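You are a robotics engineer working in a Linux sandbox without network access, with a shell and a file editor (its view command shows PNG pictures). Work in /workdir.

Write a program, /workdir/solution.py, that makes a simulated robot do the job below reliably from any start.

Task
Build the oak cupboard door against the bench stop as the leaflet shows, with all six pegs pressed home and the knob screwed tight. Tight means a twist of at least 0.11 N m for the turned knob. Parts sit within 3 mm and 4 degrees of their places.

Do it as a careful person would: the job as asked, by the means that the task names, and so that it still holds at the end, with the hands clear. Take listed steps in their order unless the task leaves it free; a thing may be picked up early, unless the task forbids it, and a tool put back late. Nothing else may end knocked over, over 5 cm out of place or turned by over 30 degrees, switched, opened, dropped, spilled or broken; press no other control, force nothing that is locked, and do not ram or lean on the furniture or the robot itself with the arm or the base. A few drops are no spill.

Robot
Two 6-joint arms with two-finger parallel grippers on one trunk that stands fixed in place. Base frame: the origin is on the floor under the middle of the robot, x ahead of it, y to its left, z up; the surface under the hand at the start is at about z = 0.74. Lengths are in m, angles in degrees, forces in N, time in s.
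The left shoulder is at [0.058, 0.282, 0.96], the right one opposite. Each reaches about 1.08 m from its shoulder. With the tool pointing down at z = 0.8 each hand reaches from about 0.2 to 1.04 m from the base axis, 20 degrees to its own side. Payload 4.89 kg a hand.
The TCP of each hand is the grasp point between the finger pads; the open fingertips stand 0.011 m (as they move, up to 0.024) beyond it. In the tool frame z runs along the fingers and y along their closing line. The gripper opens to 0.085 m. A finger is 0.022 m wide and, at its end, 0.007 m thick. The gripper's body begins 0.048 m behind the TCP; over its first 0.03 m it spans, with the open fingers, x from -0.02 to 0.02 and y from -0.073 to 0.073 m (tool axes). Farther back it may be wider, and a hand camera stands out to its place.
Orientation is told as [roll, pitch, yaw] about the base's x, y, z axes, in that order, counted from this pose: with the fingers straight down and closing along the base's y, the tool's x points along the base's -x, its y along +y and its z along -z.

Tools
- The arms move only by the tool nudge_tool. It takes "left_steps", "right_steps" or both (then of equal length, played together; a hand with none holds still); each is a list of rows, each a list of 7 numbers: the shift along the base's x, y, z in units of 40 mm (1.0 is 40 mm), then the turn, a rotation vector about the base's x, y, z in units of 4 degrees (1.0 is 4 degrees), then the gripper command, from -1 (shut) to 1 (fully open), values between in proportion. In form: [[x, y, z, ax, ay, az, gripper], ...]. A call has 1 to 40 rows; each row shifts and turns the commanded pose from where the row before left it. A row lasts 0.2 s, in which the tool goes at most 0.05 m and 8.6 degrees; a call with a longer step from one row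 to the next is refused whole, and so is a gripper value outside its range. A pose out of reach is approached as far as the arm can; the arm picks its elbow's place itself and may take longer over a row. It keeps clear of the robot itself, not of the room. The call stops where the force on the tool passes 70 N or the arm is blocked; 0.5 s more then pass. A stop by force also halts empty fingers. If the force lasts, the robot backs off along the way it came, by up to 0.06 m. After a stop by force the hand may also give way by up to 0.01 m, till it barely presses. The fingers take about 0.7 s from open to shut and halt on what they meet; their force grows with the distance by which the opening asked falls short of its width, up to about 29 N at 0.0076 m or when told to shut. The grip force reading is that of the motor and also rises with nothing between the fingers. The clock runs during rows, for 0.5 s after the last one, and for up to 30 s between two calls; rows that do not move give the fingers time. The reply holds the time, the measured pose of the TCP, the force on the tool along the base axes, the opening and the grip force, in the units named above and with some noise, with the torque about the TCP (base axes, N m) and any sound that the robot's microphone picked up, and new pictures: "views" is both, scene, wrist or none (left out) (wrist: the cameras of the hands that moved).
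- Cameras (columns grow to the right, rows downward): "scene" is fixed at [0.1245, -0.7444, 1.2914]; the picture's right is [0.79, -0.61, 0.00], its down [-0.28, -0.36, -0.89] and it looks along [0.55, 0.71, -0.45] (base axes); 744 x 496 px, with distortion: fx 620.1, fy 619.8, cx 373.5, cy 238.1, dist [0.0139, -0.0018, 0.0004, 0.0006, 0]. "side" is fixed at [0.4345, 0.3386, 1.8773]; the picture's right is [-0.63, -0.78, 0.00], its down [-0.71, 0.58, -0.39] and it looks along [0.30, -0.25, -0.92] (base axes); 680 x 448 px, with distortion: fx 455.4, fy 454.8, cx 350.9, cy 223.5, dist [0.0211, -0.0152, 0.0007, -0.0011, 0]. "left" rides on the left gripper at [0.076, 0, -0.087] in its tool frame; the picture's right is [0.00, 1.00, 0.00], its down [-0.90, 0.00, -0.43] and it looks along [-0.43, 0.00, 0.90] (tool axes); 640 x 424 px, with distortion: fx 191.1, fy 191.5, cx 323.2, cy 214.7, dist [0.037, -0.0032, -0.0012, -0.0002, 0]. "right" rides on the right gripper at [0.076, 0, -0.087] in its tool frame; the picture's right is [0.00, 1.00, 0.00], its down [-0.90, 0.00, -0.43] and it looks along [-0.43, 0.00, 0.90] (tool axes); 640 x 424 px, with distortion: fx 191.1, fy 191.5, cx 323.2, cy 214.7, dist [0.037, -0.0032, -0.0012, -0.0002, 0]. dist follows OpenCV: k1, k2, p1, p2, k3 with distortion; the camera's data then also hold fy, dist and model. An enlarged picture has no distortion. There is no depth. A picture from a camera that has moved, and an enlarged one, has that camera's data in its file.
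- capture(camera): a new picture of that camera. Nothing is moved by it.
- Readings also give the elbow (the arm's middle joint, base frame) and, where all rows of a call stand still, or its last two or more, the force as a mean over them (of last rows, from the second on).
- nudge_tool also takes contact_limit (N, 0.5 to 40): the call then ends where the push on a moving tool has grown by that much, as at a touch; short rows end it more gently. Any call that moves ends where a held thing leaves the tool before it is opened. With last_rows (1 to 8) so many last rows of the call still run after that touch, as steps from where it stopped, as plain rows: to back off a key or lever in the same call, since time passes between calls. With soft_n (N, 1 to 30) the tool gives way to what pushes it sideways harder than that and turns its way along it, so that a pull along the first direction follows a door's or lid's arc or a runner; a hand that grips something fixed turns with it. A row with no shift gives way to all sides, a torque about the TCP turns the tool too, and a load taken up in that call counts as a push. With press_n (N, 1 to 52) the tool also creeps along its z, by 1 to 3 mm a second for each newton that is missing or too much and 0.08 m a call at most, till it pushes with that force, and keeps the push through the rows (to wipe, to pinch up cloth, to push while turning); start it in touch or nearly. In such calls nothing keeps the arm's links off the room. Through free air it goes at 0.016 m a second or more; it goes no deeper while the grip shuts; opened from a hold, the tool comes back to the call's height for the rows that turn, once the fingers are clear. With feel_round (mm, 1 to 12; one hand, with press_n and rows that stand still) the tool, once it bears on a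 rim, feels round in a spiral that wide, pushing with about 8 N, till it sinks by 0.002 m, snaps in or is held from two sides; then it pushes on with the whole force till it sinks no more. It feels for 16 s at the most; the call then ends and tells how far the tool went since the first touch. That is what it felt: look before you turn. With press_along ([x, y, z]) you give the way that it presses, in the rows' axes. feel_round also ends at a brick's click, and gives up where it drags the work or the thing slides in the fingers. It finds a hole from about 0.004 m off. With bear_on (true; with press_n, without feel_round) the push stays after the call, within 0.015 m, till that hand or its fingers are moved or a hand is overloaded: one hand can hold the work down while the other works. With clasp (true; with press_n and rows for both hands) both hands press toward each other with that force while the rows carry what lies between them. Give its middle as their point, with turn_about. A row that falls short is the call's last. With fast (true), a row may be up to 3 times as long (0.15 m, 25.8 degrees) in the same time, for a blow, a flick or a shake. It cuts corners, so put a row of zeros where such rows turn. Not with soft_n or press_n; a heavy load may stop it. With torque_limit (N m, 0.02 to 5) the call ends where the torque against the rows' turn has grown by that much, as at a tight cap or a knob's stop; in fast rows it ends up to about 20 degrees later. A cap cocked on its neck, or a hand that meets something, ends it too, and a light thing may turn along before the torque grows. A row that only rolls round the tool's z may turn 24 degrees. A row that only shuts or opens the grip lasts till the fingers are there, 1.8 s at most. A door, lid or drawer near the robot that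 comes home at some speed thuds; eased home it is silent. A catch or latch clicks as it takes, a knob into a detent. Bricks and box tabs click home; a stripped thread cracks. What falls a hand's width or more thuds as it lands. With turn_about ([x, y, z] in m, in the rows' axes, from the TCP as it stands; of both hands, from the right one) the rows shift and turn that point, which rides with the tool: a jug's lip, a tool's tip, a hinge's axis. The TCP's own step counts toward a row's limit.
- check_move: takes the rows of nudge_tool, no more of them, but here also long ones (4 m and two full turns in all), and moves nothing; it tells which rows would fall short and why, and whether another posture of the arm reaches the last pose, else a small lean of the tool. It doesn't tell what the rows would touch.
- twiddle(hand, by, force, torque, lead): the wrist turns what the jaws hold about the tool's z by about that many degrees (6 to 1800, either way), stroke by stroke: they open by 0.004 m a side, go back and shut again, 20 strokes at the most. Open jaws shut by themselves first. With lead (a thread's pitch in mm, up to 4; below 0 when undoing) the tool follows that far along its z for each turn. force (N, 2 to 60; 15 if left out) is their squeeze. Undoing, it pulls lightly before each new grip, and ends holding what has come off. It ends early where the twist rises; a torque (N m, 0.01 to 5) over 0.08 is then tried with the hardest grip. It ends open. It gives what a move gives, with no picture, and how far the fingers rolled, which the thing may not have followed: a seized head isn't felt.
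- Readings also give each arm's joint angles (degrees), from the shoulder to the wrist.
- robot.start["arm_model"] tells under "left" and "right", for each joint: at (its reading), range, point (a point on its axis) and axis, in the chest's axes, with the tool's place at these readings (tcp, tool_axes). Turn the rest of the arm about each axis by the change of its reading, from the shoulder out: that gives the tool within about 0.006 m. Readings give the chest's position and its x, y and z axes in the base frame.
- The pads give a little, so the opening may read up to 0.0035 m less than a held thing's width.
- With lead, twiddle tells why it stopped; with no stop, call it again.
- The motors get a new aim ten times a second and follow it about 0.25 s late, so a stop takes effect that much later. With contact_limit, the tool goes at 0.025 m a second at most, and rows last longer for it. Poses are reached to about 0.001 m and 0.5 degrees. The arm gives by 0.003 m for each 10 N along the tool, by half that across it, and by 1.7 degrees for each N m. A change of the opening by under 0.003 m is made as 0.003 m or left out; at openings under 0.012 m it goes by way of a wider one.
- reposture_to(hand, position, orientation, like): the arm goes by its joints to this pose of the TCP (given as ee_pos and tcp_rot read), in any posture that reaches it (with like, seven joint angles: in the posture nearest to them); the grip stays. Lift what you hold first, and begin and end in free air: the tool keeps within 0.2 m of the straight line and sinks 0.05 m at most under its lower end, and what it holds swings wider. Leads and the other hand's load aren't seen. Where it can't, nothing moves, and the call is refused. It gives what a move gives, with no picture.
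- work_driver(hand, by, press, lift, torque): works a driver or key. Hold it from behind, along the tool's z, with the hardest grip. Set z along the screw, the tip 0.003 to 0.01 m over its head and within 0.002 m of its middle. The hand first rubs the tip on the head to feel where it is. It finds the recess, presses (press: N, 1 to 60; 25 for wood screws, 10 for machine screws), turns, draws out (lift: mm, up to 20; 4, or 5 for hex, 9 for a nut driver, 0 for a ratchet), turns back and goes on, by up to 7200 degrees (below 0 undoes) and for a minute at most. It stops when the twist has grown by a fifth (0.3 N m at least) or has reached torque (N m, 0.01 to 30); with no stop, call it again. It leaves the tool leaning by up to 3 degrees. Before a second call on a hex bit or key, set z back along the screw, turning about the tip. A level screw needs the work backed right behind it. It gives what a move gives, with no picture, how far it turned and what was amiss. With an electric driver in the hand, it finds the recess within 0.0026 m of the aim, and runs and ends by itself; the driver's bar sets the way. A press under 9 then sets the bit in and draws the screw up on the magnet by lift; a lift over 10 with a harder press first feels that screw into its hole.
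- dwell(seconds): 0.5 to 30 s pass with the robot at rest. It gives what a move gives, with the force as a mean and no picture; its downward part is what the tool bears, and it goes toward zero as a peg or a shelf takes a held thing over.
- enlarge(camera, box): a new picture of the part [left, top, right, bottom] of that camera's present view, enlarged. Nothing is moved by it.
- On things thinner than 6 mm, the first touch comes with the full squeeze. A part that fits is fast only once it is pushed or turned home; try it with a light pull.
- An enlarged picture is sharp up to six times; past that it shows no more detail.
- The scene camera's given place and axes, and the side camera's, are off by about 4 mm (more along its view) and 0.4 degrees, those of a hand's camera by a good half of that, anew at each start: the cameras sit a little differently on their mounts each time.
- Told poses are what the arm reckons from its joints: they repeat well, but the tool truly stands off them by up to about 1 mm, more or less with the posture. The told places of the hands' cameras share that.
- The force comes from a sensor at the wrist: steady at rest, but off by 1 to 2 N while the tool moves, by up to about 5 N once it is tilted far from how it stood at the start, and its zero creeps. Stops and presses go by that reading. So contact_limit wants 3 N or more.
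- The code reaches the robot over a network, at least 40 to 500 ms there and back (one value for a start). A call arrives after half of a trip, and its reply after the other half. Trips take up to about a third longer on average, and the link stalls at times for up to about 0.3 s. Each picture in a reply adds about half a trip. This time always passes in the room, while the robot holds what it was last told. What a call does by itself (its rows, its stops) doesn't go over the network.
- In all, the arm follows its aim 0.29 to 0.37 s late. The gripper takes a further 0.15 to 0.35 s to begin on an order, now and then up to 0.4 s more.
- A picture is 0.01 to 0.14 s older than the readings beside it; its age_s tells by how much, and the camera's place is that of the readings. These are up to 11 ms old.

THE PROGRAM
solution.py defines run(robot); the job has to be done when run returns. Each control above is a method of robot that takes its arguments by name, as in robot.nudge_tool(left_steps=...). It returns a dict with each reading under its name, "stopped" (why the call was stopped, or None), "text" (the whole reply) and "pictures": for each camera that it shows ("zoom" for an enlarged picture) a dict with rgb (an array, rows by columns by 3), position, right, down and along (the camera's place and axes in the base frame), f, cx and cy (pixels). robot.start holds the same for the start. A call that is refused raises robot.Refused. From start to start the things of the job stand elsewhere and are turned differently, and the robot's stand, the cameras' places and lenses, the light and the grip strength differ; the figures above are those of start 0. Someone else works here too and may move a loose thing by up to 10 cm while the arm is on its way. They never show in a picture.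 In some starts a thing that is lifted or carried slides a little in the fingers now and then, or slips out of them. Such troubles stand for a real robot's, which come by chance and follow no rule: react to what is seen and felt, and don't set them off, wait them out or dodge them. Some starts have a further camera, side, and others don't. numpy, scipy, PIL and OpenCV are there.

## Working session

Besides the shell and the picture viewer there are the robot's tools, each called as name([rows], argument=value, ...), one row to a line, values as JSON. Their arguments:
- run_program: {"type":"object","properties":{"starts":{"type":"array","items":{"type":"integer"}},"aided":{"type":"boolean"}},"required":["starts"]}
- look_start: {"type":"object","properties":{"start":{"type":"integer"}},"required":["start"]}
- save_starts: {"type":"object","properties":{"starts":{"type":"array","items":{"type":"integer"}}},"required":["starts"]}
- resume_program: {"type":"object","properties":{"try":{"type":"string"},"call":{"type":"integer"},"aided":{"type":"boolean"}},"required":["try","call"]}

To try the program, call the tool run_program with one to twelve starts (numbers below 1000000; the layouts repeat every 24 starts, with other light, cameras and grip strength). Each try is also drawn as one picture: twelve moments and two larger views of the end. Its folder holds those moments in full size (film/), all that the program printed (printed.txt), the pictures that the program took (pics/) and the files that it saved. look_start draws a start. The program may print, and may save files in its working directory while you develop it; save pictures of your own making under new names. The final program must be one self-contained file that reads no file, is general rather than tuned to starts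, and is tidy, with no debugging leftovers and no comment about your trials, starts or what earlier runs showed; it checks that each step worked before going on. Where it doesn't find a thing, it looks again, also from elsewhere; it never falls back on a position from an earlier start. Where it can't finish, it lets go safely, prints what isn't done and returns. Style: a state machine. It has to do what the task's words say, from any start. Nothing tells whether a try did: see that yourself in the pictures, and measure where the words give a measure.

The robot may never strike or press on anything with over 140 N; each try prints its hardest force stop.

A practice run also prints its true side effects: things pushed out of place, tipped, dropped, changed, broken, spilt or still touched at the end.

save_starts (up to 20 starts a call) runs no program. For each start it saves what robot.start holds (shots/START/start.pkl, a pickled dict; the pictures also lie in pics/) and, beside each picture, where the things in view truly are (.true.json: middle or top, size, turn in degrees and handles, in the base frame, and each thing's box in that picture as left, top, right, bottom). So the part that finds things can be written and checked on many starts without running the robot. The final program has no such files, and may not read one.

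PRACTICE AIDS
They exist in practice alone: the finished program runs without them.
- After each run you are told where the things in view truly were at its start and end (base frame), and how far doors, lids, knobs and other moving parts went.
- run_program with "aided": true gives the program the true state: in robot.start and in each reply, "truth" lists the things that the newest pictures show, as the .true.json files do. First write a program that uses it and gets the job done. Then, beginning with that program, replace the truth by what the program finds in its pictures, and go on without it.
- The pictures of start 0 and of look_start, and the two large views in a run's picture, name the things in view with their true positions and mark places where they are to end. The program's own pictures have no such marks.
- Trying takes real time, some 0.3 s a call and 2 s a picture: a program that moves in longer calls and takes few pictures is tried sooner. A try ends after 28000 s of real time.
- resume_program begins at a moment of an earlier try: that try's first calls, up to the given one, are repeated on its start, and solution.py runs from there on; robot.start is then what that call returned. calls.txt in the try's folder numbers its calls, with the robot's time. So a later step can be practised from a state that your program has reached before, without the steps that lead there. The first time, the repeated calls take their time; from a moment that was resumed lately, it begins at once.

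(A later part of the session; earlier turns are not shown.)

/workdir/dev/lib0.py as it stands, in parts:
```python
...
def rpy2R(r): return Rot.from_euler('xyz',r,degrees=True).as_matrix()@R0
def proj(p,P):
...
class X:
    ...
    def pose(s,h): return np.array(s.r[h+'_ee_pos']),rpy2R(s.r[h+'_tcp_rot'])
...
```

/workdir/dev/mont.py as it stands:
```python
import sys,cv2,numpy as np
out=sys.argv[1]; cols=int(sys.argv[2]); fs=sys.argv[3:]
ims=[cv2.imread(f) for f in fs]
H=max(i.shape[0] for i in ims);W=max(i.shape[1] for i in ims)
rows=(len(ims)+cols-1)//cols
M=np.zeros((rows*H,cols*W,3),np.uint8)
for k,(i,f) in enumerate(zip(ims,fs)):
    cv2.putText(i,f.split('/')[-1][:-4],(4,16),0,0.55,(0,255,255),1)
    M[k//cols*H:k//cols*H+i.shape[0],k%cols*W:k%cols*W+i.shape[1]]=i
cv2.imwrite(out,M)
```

View /tmp/a.jpg

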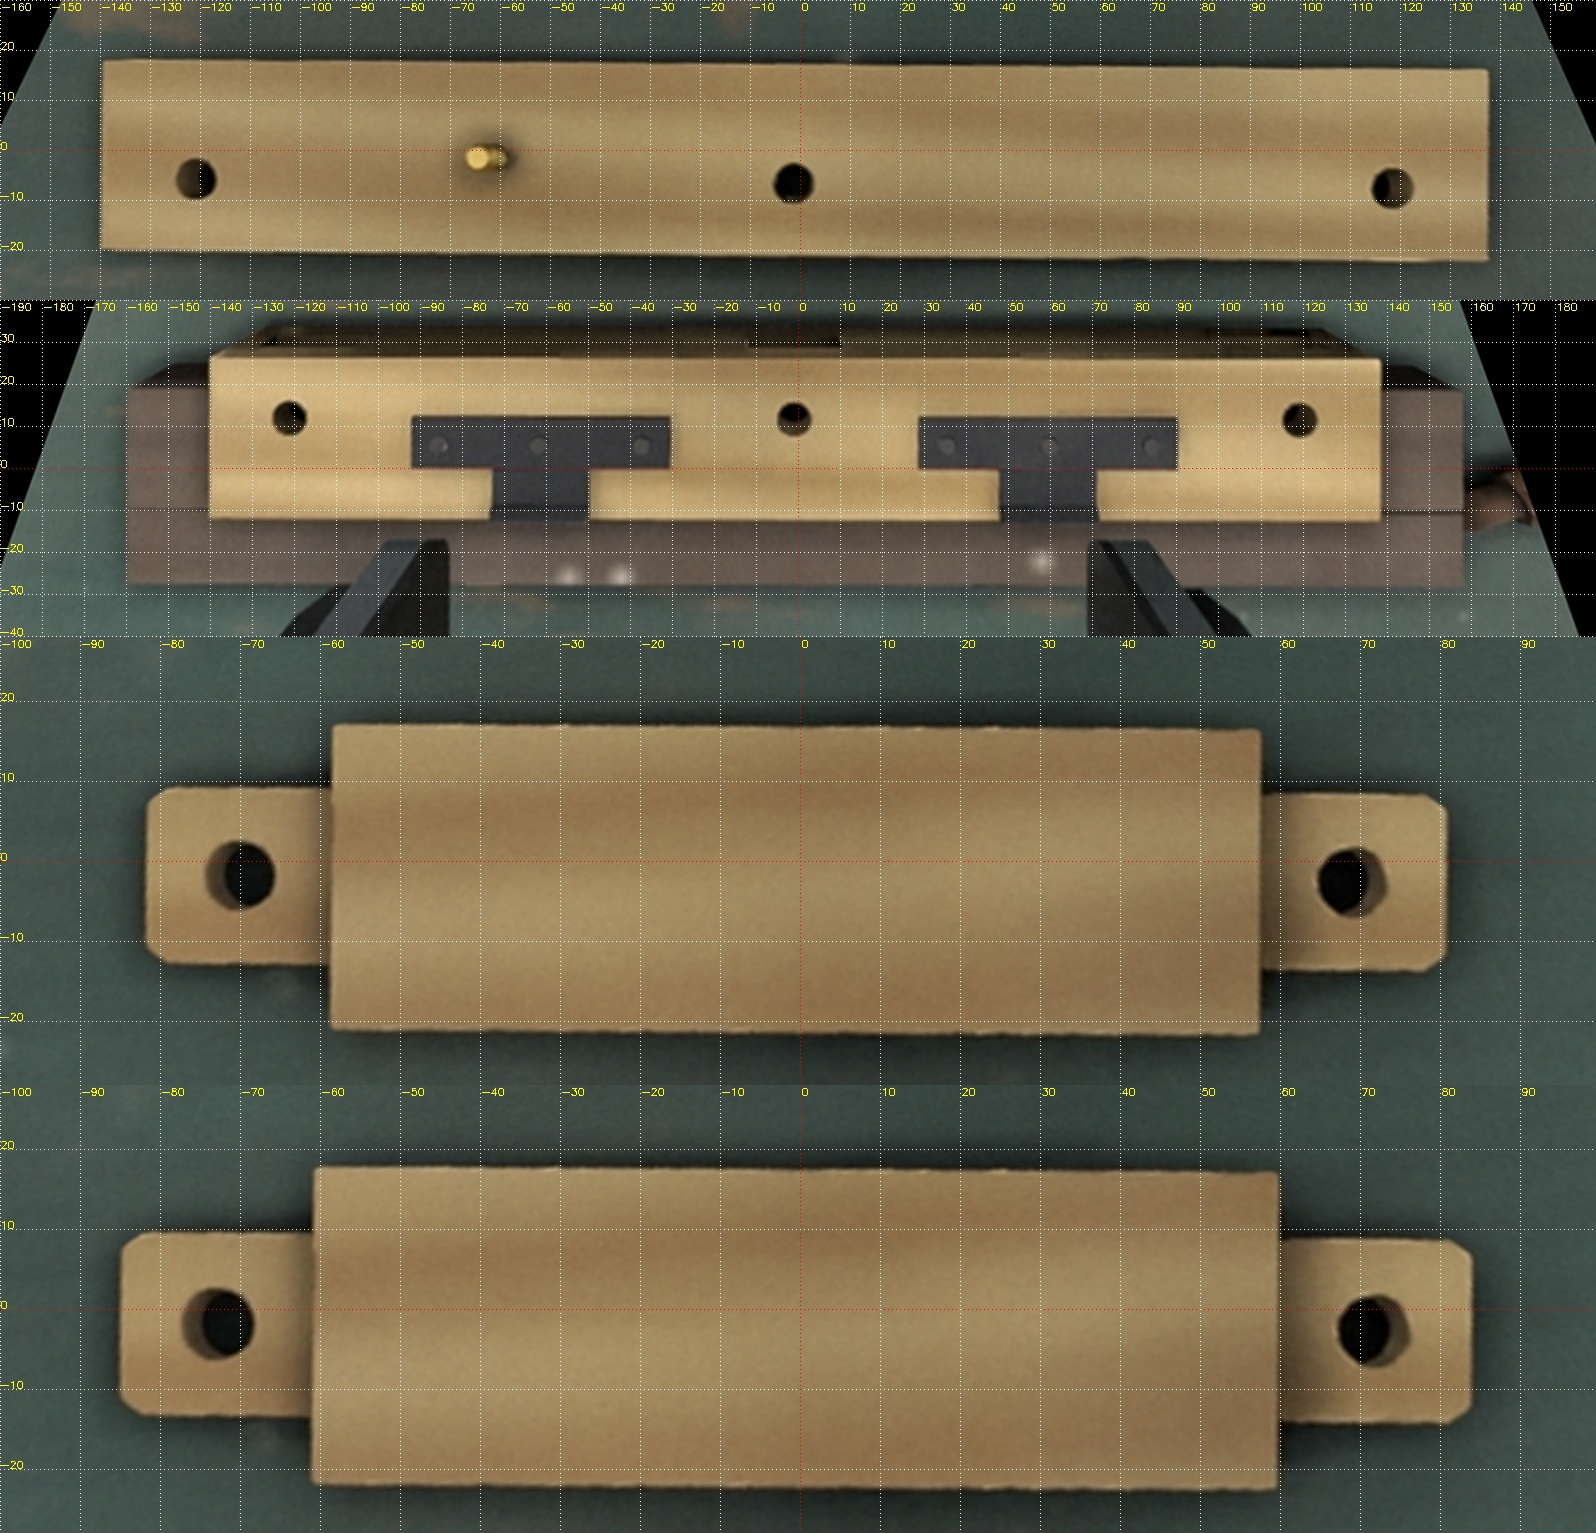

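```bash
cd /workdir/dev; cat > t1.py <<'EOF'
import pickle,numpy as np
from lib0 import *
D='../runs/003_start0/pics/'
import json
def cam(n):
    p=json.load(open(D+n+'.json')); 
    for k in('position','right','down','along'): p[k]=np.array(p[k])
    return p
def ray(p,uv):
    d=p['along']+p['right']*(uv[0]-p['cx'])/p['f']+p['down']*(uv[1]-p['cy'])/p['f']; return p['position'],d/np.linalg.norm(d)
def tri(*rs):
    A=np.zeros((3,3));b=np.zeros(3)
    for o,d in rs:
        M=np.eye(3)-np.outer(d,d);A+=M;b+=M@o
    return np.linalg.solve(A,b)
a=cam('002_zoom');b=cam('003_zoom')
print('top right',tri(ray(a,(492,22)),ray(b,(612,88))))
print('bot right',tri(ray(a,(587,266)),ray(b,(427,474))))
o,d=ray(b,(90,299));print('bot left',o+d*(0.743-o[2])/d[2])
o,d=ray(b,(594,411));print('foot back right',o+d*(0.743-o[2])/d[2])
print('knob',tri(ray(a,(610,220)),ray(b,(502,471))))
for s in (0,1):
  d=pickle.load(open(f'../shots/{s}/start.pkl','rb'))
  for h in ('left','right'):
    m=d['arm_model'][h]; print(h)
    for k in m: print('  ',k,m[k])
EOF
python3 t1.py
```

```text
top right [ 1.10904804 -0.07095673  0.99816957]
bot right [ 0.95797784 -0.06437836  0.73699112]
bot left [0.96736275 0.34509876 0.743     ]
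foot back right [ 1.13322776 -0.0800315   0.743     ]
knob [ 0.97868193 -0.1155928   0.75496814]
left
   at [0.77, 7.85, 0.0, 99.88, 107.69, 90.01, 0.85]
   range [[-170.0, 170.0], [-95.0, 112.0], [0.0, 0.0], [2.0, 164.0], [-66.0, 273.0], [-170.0, 170.0], [-175.0, 175.0]]
   point [[0.06, 0.42, 0.0], [0.0581, 0.282, 0.0], [0.0581, 0.282, 0.0], [0.1179, 0.4122, 0.421], [0.4913, 0.4072, 0.3016], [0.4896, 0.2802, 0.3016], [0.5895, 0.2789, 0.2016]]
   axis [[0.0, 0.0, -1.0], [0.0135, 0.9999, 0.0], [0.0, 0.0, 0.0], [0.0135, 0.9999, 0.0], [-0.0135, -0.9999, 0.0], [0.9999, -0.0135, -0.0008], [0.0008, -0.0002, 1.0]]
   slides [False, False, False, False, False, False, False]
   tcp [0.5894, 0.2789, 0.0595]
   tool_axes [[-1.0, -0.0015, 0.0008], [-0.0015, 1.0, 0.0002], [-0.0008, 0.0002, -1.0]]
right
   at [3.84, 14.35, 0.0, 82.09, 96.4, 90.02, 3.84]
   range [[-170.0, 170.0], [-95.0, 112.0], [0.0, 0.0], [2.0, 164.0], [-66.0, 273.0], [-170.0, 170.0], [-175.0, 175.0]]
   point [[0.06, -0.42, 0.0], [0.0508, -0.2823, 0.0], [0.0508, -0.2823, 0.0], [0.1646, -0.406, 0.4117], [0.5533, -0.3799, 0.3678], [0.5447, -0.2532, 0.3678], [0.6445, -0.2465, 0.2678]]
   axis [[0.0, 0.0, 1.0], [-0.067, 0.9978, 0.0], [0.0, 0.0, 0.0], [-0.067, 0.9978, 0.0], [0.067, -0.9978, 0.0], [-0.9978, -0.067, 0.0006], [-0.0006, -0.0004, -1.0]]
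   slides [False, False, False, False, False, False, False]
   tcp [0.6444, -0.2466, 0.1257]
   tool_axes [[-1.0, 0.0, 0.0006], [0.0, 1.0, -0.0004], [-0.0006, -0.0004, -1.0]]
left
   at [0.74, 5.33, 0.0, 105.36, 110.69, 89.98, 0.69]
   range [[-170.0, 170.0], [-95.0, 112.0], [0.0, 0.0], [2.0, 164.0], [-66.0, 273.0], [-170.0, 170.0], [-175.0, 175.0]]
   point [[0.06, 0.42, 0.0], [0.0582, 0.282, 0.0], [0.0582, 0.282, 0.0], [0.0994, 0.4125, 0.4232], [0.4661, 0.4078, 0.2846], [0.4645, 0.2808, 0.2846], [0.5645, 0.2795, 0.1846]]
   axis [[0.0, 0.0, -1.0], [0.0128, 0.9999, 0.0], [0.0, 0.0, 0.0], [0.0128, 0.9999, 0.0], [-0.0128, -0.9999, 0.0], [0.9999, -0.0128, 0.0], [0.0, 0.0004, 1.0]]
   slides [False, False, False, False, False, False, False]
   tcp [0.5645, 0.2794, 0.0426]
   tool_axes [[-1.0, 0.0009, 0.0], [0.0009, 1.0, -0.0004], [0.0, -0.0004, -1.0]]
right
   at [3.69, 20.75, 0.0, 84.15, 104.9, 90.01, 3.7]
   range [[-170.0, 170.0], [-95.0, 112.0], [0.0, 0.0], [2.0, 164.0], [-66.0, 273.0], [-170.0, 170.0], [-175.0, 175.0]]
   point [[0.06, -0.42, 0.0], [0.0511, -0.2823, 0.0], [0.0511, -0.2823, 0.0], [0.2098, -0.4033, 0.3974], [0.5878, -0.3789, 0.2966], [0.5797, -0.2522, 0.2966], [0.6794, -0.2458, 0.1966]]
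   axis [[0.0, 0.0, 1.0], [-0.0644, 0.9979, 0.0], [0.0, 0.0, 0.0], [-0.0644, 0.9979, 0.0], [0.0644, -0.9979, 0.0], [-0.9979, -0.0644, 0.0001], [-0.0001, -0.0002, -1.0]]
   slides [False, False, False, False, False, False, False]
   tcp [0.6794, -0.2458, 0.0545]
   tool_axes [[-1.0, 0.0002, 0.0001], [0.0002, 1.0, -0.0002], [-0.0001, -0.0002, -1.0]]
```

```bash
cd /workdir
cd dev; cat > e2.py <<'EOF'
def run(robot):
    x=X(robot)
    def both(pl,pr,rpy):
        kw={}
        D={}
        for h,p in(('left',pl),('right',pr)):
            p0,Ra=x.pose(h); D[h]=(np.array(p)-p0,Rot.from_matrix(rpy2R(rpy)@Ra.T).as_rotvec(degrees=True))
        n=int(max(max(np.ceil(np.linalg.norm(d)/0.045),np.ceil(np.linalg.norm(w)/8)) for d,w in D.values()))
        for h,(d,w) in D.items(): kw[h+'_steps']=[[*map(float,d/n/0.04),*map(float,w/n/4),1]]*n+[[0]*6+[1]]*2
        x.r=robot.nudge_tool(views='none',**kw)
    k=0
    for xx,z,pitch,ys in((0.60,1.0,0,(0,1)),(0.77,1.0,0,(1,0)),(0.89,1.03,-12,(0,1))):
        for j in ys:
            yl,yr=((0.14,-0.45),(0.45,-0.14))[j]
            both([xx,yl,z],[xx,yr,z],[0,pitch,0])
            for h in('left','right'):
                p=robot.enlarge(camera=h,box=[140,0,500,238])['pictures']['zoom']; p['tcp']=x.pose(h); p['hand']=h
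                pickle.dump(p,open(f'sv{k:02d}.pkl','wb')); k+=1
EOF
cat lib0.py e2.py > ../solution.py
```

```text
(no output)
```

run_program(starts=[24,25,26,27])

```text
start 24: the program ran to its end; ended at 23 s after 18 calls; force stops 0; side effects: none; picture: runs/005_start24/film.png
truly, at the start (base frame, m): closing stile middle [0.544, 0.102, 0.755], turned 91.0 degrees; end rail middle [0.676, 0.403, 0.75], turned -6.0 degrees; middle rail middle [0.686, 0.007, 0.75], turned -59.0 degrees; end rail middle [0.897, 0.421, 0.75], turned 10.0 degrees; tongued board middle [0.57, -0.21, 0.75], turned 174.0 degrees; tongued board middle [0.566, -0.334, 0.75], turned -141.0 degrees; tongued board middle [0.658, -0.135, 0.75], turned 87.0 degrees; tongued board middle [0.685, -0.285, 0.75], turned -110.0 degrees; tongued board middle [0.73, -0.157, 0.75], turned -87.0 degrees; tongued board middle [0.883, -0.37, 0.75], turned -29.0 degrees; joint peg middle [0.745, 0.424, 0.747], turned 65.0 degrees; joint peg middle [0.853, 0.239, 0.747], turned -71.0 degrees; joint peg middle [0.779, 0.295, 0.762], turned -90.0 degrees; joint peg middle [0.821, 0.385, 0.762], turned -90.0 degrees; joint peg middle [0.821, 0.34, 0.762], turned -90.0 degrees; joint peg middle [0.915, 0.289, 0.747], turned 35.0 degrees
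truly, at the end (base frame, m): closing stile middle [0.544, 0.102, 0.755], turned 91.0 degrees; end rail middle [0.676, 0.403, 0.75], turned -6.0 degrees; middle rail middle [0.686, 0.007, 0.75], turned -59.0 degrees; end rail middle [0.897, 0.421, 0.75], turned 10.0 degrees; tongued board middle [0.57, -0.21, 0.75], turned 174.0 degrees; tongued board middle [0.566, -0.334, 0.75], turned -141.0 degrees; tongued board middle [0.658, -0.135, 0.75], turned 87.0 degrees; tongued board middle [0.685, -0.285, 0.75], turned -110.0 degrees; tongued board middle [0.73, -0.157, 0.75], turned -87.0 degrees; tongued board middle [0.883, -0.37, 0.75], turned -29.0 degrees; joint peg middle [0.745, 0.424, 0.747], turned 65.0 degrees; joint peg middle [0.853, 0.239, 0.747], turned -71.0 degrees; joint peg middle [0.779, 0.295, 0.762], turned -90.0 degrees; joint peg middle [0.821, 0.385, 0.762], turned -90.0 degrees; joint peg middle [0.821, 0.34, 0.762], turned -90.0 degrees; joint peg middle [0.915, 0.289, 0.747], turned 35.0 degrees

start 25: the program ran to its end; ended at 18 s after 18 calls; force stops 0; side effects: none; picture: runs/005_start25/film.png
truly, at the start (base frame, m): closing stile middle [0.695, -0.008, 0.755], turned -163.0 degrees; end rail middle [0.753, 0.114, 0.75], turned -88.0 degrees; middle rail middle [0.673, 0.242, 0.75], turned -92.0 degrees; end rail middle [0.648, 0.363, 0.75], turned 69.0 degrees; tongued board middle [0.629, -0.145, 0.75], turned 105.0 degrees; tongued board middle [0.616, -0.392, 0.75], turned 31.0 degrees; tongued board middle [0.722, -0.241, 0.75], turned -94.0 degrees; tongued board middle [0.723, -0.407, 0.75], turned 95.0 degrees; tongued board middle [0.805, -0.278, 0.75], turned 104.0 degrees; tongued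 board middle [0.885, -0.427, 0.75], turned 130.0 degrees; joint peg middle [0.828, 0.394, 0.747], turned 91.0 degrees; joint peg middle [0.829, 0.29, 0.762], turned -90.0 degrees; joint peg middle [0.838, 0.174, 0.747], turned 171.0 degrees; joint peg middle [0.964, 0.387, 0.747], turned -51.0 degrees; joint peg middle [0.993, 0.309, 0.747], turned -55.0 degrees; joint peg middle [0.871, 0.245, 0.762], turned -90.0 degrees
truly, at the end (base frame, m): closing stile middle [0.695, -0.008, 0.755], turned -163.0 degrees; end rail middle [0.753, 0.114, 0.75], turned -88.0 degrees; middle rail middle [0.673, 0.242, 0.75], turned -92.0 degrees; end rail middle [0.648, 0.363, 0.75], turned 69.0 degrees; tongued board middle [0.629, -0.145, 0.75], turned 105.0 degrees; tongued board middle [0.616, -0.392, 0.75], turned 31.0 degrees; tongued board middle [0.722, -0.241, 0.75], turned -94.0 degrees; tongued board middle [0.723, -0.407, 0.75], turned 95.0 degrees; tongued board middle [0.805, -0.278, 0.75], turned 104.0 degrees; tongued board middle [0.885, -0.427, 0.75], turned 130.0 degrees; joint peg middle [0.828, 0.394, 0.747], turned 91.0 degrees; joint peg middle [0.829, 0.29, 0.762], turned -90.0 degrees; joint peg middle [0.838, 0.174, 0.747], turned 171.0 degrees; joint peg middle [0.964, 0.387, 0.747], turned -51.0 degrees; joint peg middle [0.993, 0.309, 0.747], turned -55.0 degrees; joint peg middle [0.871, 0.245, 0.762], turned -90.0 degrees

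start 26: the program ran to its end; ended at 16 s after 18 calls; force stops 0; side effects: none; picture: runs/005_start26/film.png
truly, at the start (base frame, m): closing stile middle [0.454, 0.017, 0.755], turned -95.0 degrees; end rail middle [0.543, 0.304, 0.75], turned -96.0 degrees; middle rail middle [0.595, 0.093, 0.75], turned -79.0 degrees; end rail middle [0.487, 0.462, 0.75], turned 28.0 degrees; tongued board middle [0.442, -0.246, 0.75], turned -87.0 degrees; tongued board middle [0.478, -0.384, 0.75], turned -111.0 degrees; tongued board middle [0.607, -0.111, 0.75], turned -89.0 degrees; tongued board middle [0.582, -0.397, 0.75], turned -131.0 degrees; tongued board middle [0.66, -0.254, 0.75], turned -5.0 degrees; tongued board middle [0.751, -0.417, 0.75], turned -66.0 degrees; joint peg middle [0.629, 0.242, 0.747], turned -4.0 degrees; joint peg middle [0.679, 0.29, 0.762], turned -90.0 degrees; joint peg middle [0.783, 0.164, 0.747], turned 115.0 degrees; joint peg middle [0.839, 0.323, 0.747], turned 53.0 degrees; joint peg middle [0.956, 0.234, 0.747], turned -33.0 degrees; joint peg middle [0.639, 0.16, 0.747], turned -170.0 degrees
truly, at the end (base frame, m): closing stile middle [0.454, 0.017, 0.755], turned -95.0 degrees; end rail middle [0.543, 0.304, 0.75], turned -96.0 degrees; middle rail middle [0.595, 0.093, 0.75], turned -79.0 degrees; end rail middle [0.487, 0.462, 0.75], turned 28.0 degrees; tongued board middle [0.442, -0.246, 0.75], turned -87.0 degrees; tongued board middle [0.478, -0.384, 0.75], turned -111.0 degrees; tongued board middle [0.607, -0.111, 0.75], turned -89.0 degrees; tongued board middle [0.582, -0.397, 0.75], turned -131.0 degrees; tongued board middle [0.66, -0.254, 0.75], turned -5.0 degrees; tongued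 board middle [0.751, -0.417, 0.75], turned -66.0 degrees; joint peg middle [0.629, 0.242, 0.747], turned -4.0 degrees; joint peg middle [0.679, 0.29, 0.762], turned -90.0 degrees; joint peg middle [0.783, 0.164, 0.747], turned 115.0 degrees; joint peg middle [0.839, 0.323, 0.747], turned 53.0 degrees; joint peg middle [0.956, 0.234, 0.747], turned -33.0 degrees; joint peg middle [0.639, 0.16, 0.747], turned -170.0 degrees

start 27: the program ran to its end; ended at 15 s after 18 calls; force stops 0; side effects: none; picture: runs/005_start27/film.png
truly, at the start (base frame, m): closing stile middle [0.597, -0.047, 0.755], turned 88.0 degrees; end rail middle [0.738, 0.209, 0.75], turned 10.0 degrees; middle rail middle [0.76, -0.097, 0.75], turned -144.0 degrees; end rail middle [0.708, 0.402, 0.75], turned -66.0 degrees; tongued board middle [0.62, -0.334, 0.75], turned -123.0 degrees; tongued board middle [0.644, -0.556, 0.75], turned 81.0 degrees; tongued board middle [0.71, -0.267, 0.75], turned -90.0 degrees; tongued board middle [0.728, -0.523, 0.75], turned -71.0 degrees; tongued board middle [0.833, -0.298, 0.75], turned 144.0 degrees; tongued board middle [0.901, -0.472, 0.75], turned 79.0 degrees; joint peg middle [0.829, 0.285, 0.762], turned -90.0 degrees; joint peg middle [0.829, 0.24, 0.762], turned -90.0 degrees; joint peg middle [0.676, 0.119, 0.747], turned -53.0 degrees; joint peg middle [0.88, 0.349, 0.747], turned 178.0 degrees; joint peg middle [0.934, 0.224, 0.747], turned 52.0 degrees; joint peg middle [0.761, 0.019, 0.747], turned -153.0 degrees
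truly, at the end (base frame, m): closing stile middle [0.597, -0.047, 0.755], turned 88.0 degrees; end rail middle [0.738, 0.209, 0.75], turned 10.0 degrees; middle rail middle [0.76, -0.097, 0.75], turned -144.0 degrees; end rail middle [0.708, 0.402, 0.75], turned -66.0 degrees; tongued board middle [0.62, -0.334, 0.75], turned -123.0 degrees; tongued board middle [0.644, -0.556, 0.75], turned 81.0 degrees; tongued board middle [0.71, -0.267, 0.75], turned -90.0 degrees; tongued board middle [0.728, -0.523, 0.75], turned -71.0 degrees; tongued board middle [0.833, -0.298, 0.75], turned 144.0 degrees; tongued board middle [0.901, -0.472, 0.75], turned 79.0 degrees; joint peg middle [0.829, 0.285, 0.762], turned -90.0 degrees; joint peg middle [0.829, 0.24, 0.762], turned -90.0 degrees; joint peg middle [0.676, 0.119, 0.747], turned -53.0 degrees; joint peg middle [0.88, 0.349, 0.747], turned 178.0 degrees; joint peg middle [0.934, 0.224, 0.747], turned 52.0 degrees; joint peg middle [0.761, 0.019, 0.747], turned -153.0 degrees
```

```bash
ls /workdir/runs
```

```text
003_start0
004_start0
005_start24
005_start25
005_start26
005_start27
```

```bash
cd /workdir/dev; cat > t2.py <<'EOF'
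import pickle,numpy as np,cv2,glob,sys
from lib0 import *
def mosaic(views,z=0.761,res=0.001):
    xs=np.arange(1.15,0.35,-res);ys=np.arange(0.75,-0.75,-res)
    Xg,Yg=np.meshgrid(xs,ys,indexing='ij');P=np.stack([Xg,Yg,np.full_like(Xg,z)],-1)
    best=np.full(Xg.shape,9.);out=np.zeros(Xg.shape+(3,),np.float32)
    for p in views:
        uv=proj(p,P).astype(np.float32);H,W=p['rgb'].shape[:2]
        ok=(uv[...,0]>1)&(uv[...,0]<W-2)&(uv[...,1]>1)&(uv[...,1]<H-2)
        im=p['rgb'].astype(np.float32)
        g=(im[...,1]>im[...,0]*1.08)&(im[...,1]>im[...,2]*0.93)&(im[...,1]>25)
        med=np.median(im[g],0); print(med,g.mean().round(2),end=' | ')
        d=np.hypot(Xg-p['position'][0],Yg-p['position'][1]); m=ok&(d<best)
        o=cv2.remap(im*(np.array([70,90,84])/med).astype(np.float32),uv[...,0],uv[...,1],cv2.INTER_LINEAR)
        out[m]=o[m];best[m]=d[m]
    print()
    return np.clip(out,0,255).astype(np.uint8)
ims=[]
for s in (25,26):
    V=[pickle.load(open(f,'rb')) for f in sorted(glob.glob(f'../runs/005_start{s}/sv*.pkl'))]
    ims.append(mosaic(V))
cv2.imwrite('/tmp/a.jpg',np.vstack(ims)[...,::-1])
EOF
python3 t2.py
```

```text
[ 92. 107.  99.] 0.3 | [106. 122. 108.] 0.33 | [ 96. 112. 104.] 0.29 | [102. 117. 104.] 0.3 | [84. 98. 91.] 0.67 | [104. 119. 105.] 0.57 | [ 95. 109. 102.] 0.62 | [ 93. 106.  94.] 0.66 | [ 89. 101.  94.] 0.42 | [103. 118. 105.] 0.68 | [ 91. 105.  98.] 0.64 | [ 95. 108.  95.] 0.49 | 
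[72. 81. 72.] 0.53 | [71. 79. 70.] 0.41 | [84. 96. 86.] 0.64 | [66. 73. 64.] 0.36 | [77. 88. 79.] 0.65 | [71. 79. 69.] 0.39 | [77. 88. 79.] 0.51 | [67. 75. 67.] 0.5 | [72. 81. 72.] 0.42 | [66. 75. 66.] 0.56 | [79. 87. 78.] 0.59 | [70. 79. 69.] 0.4 | 
```

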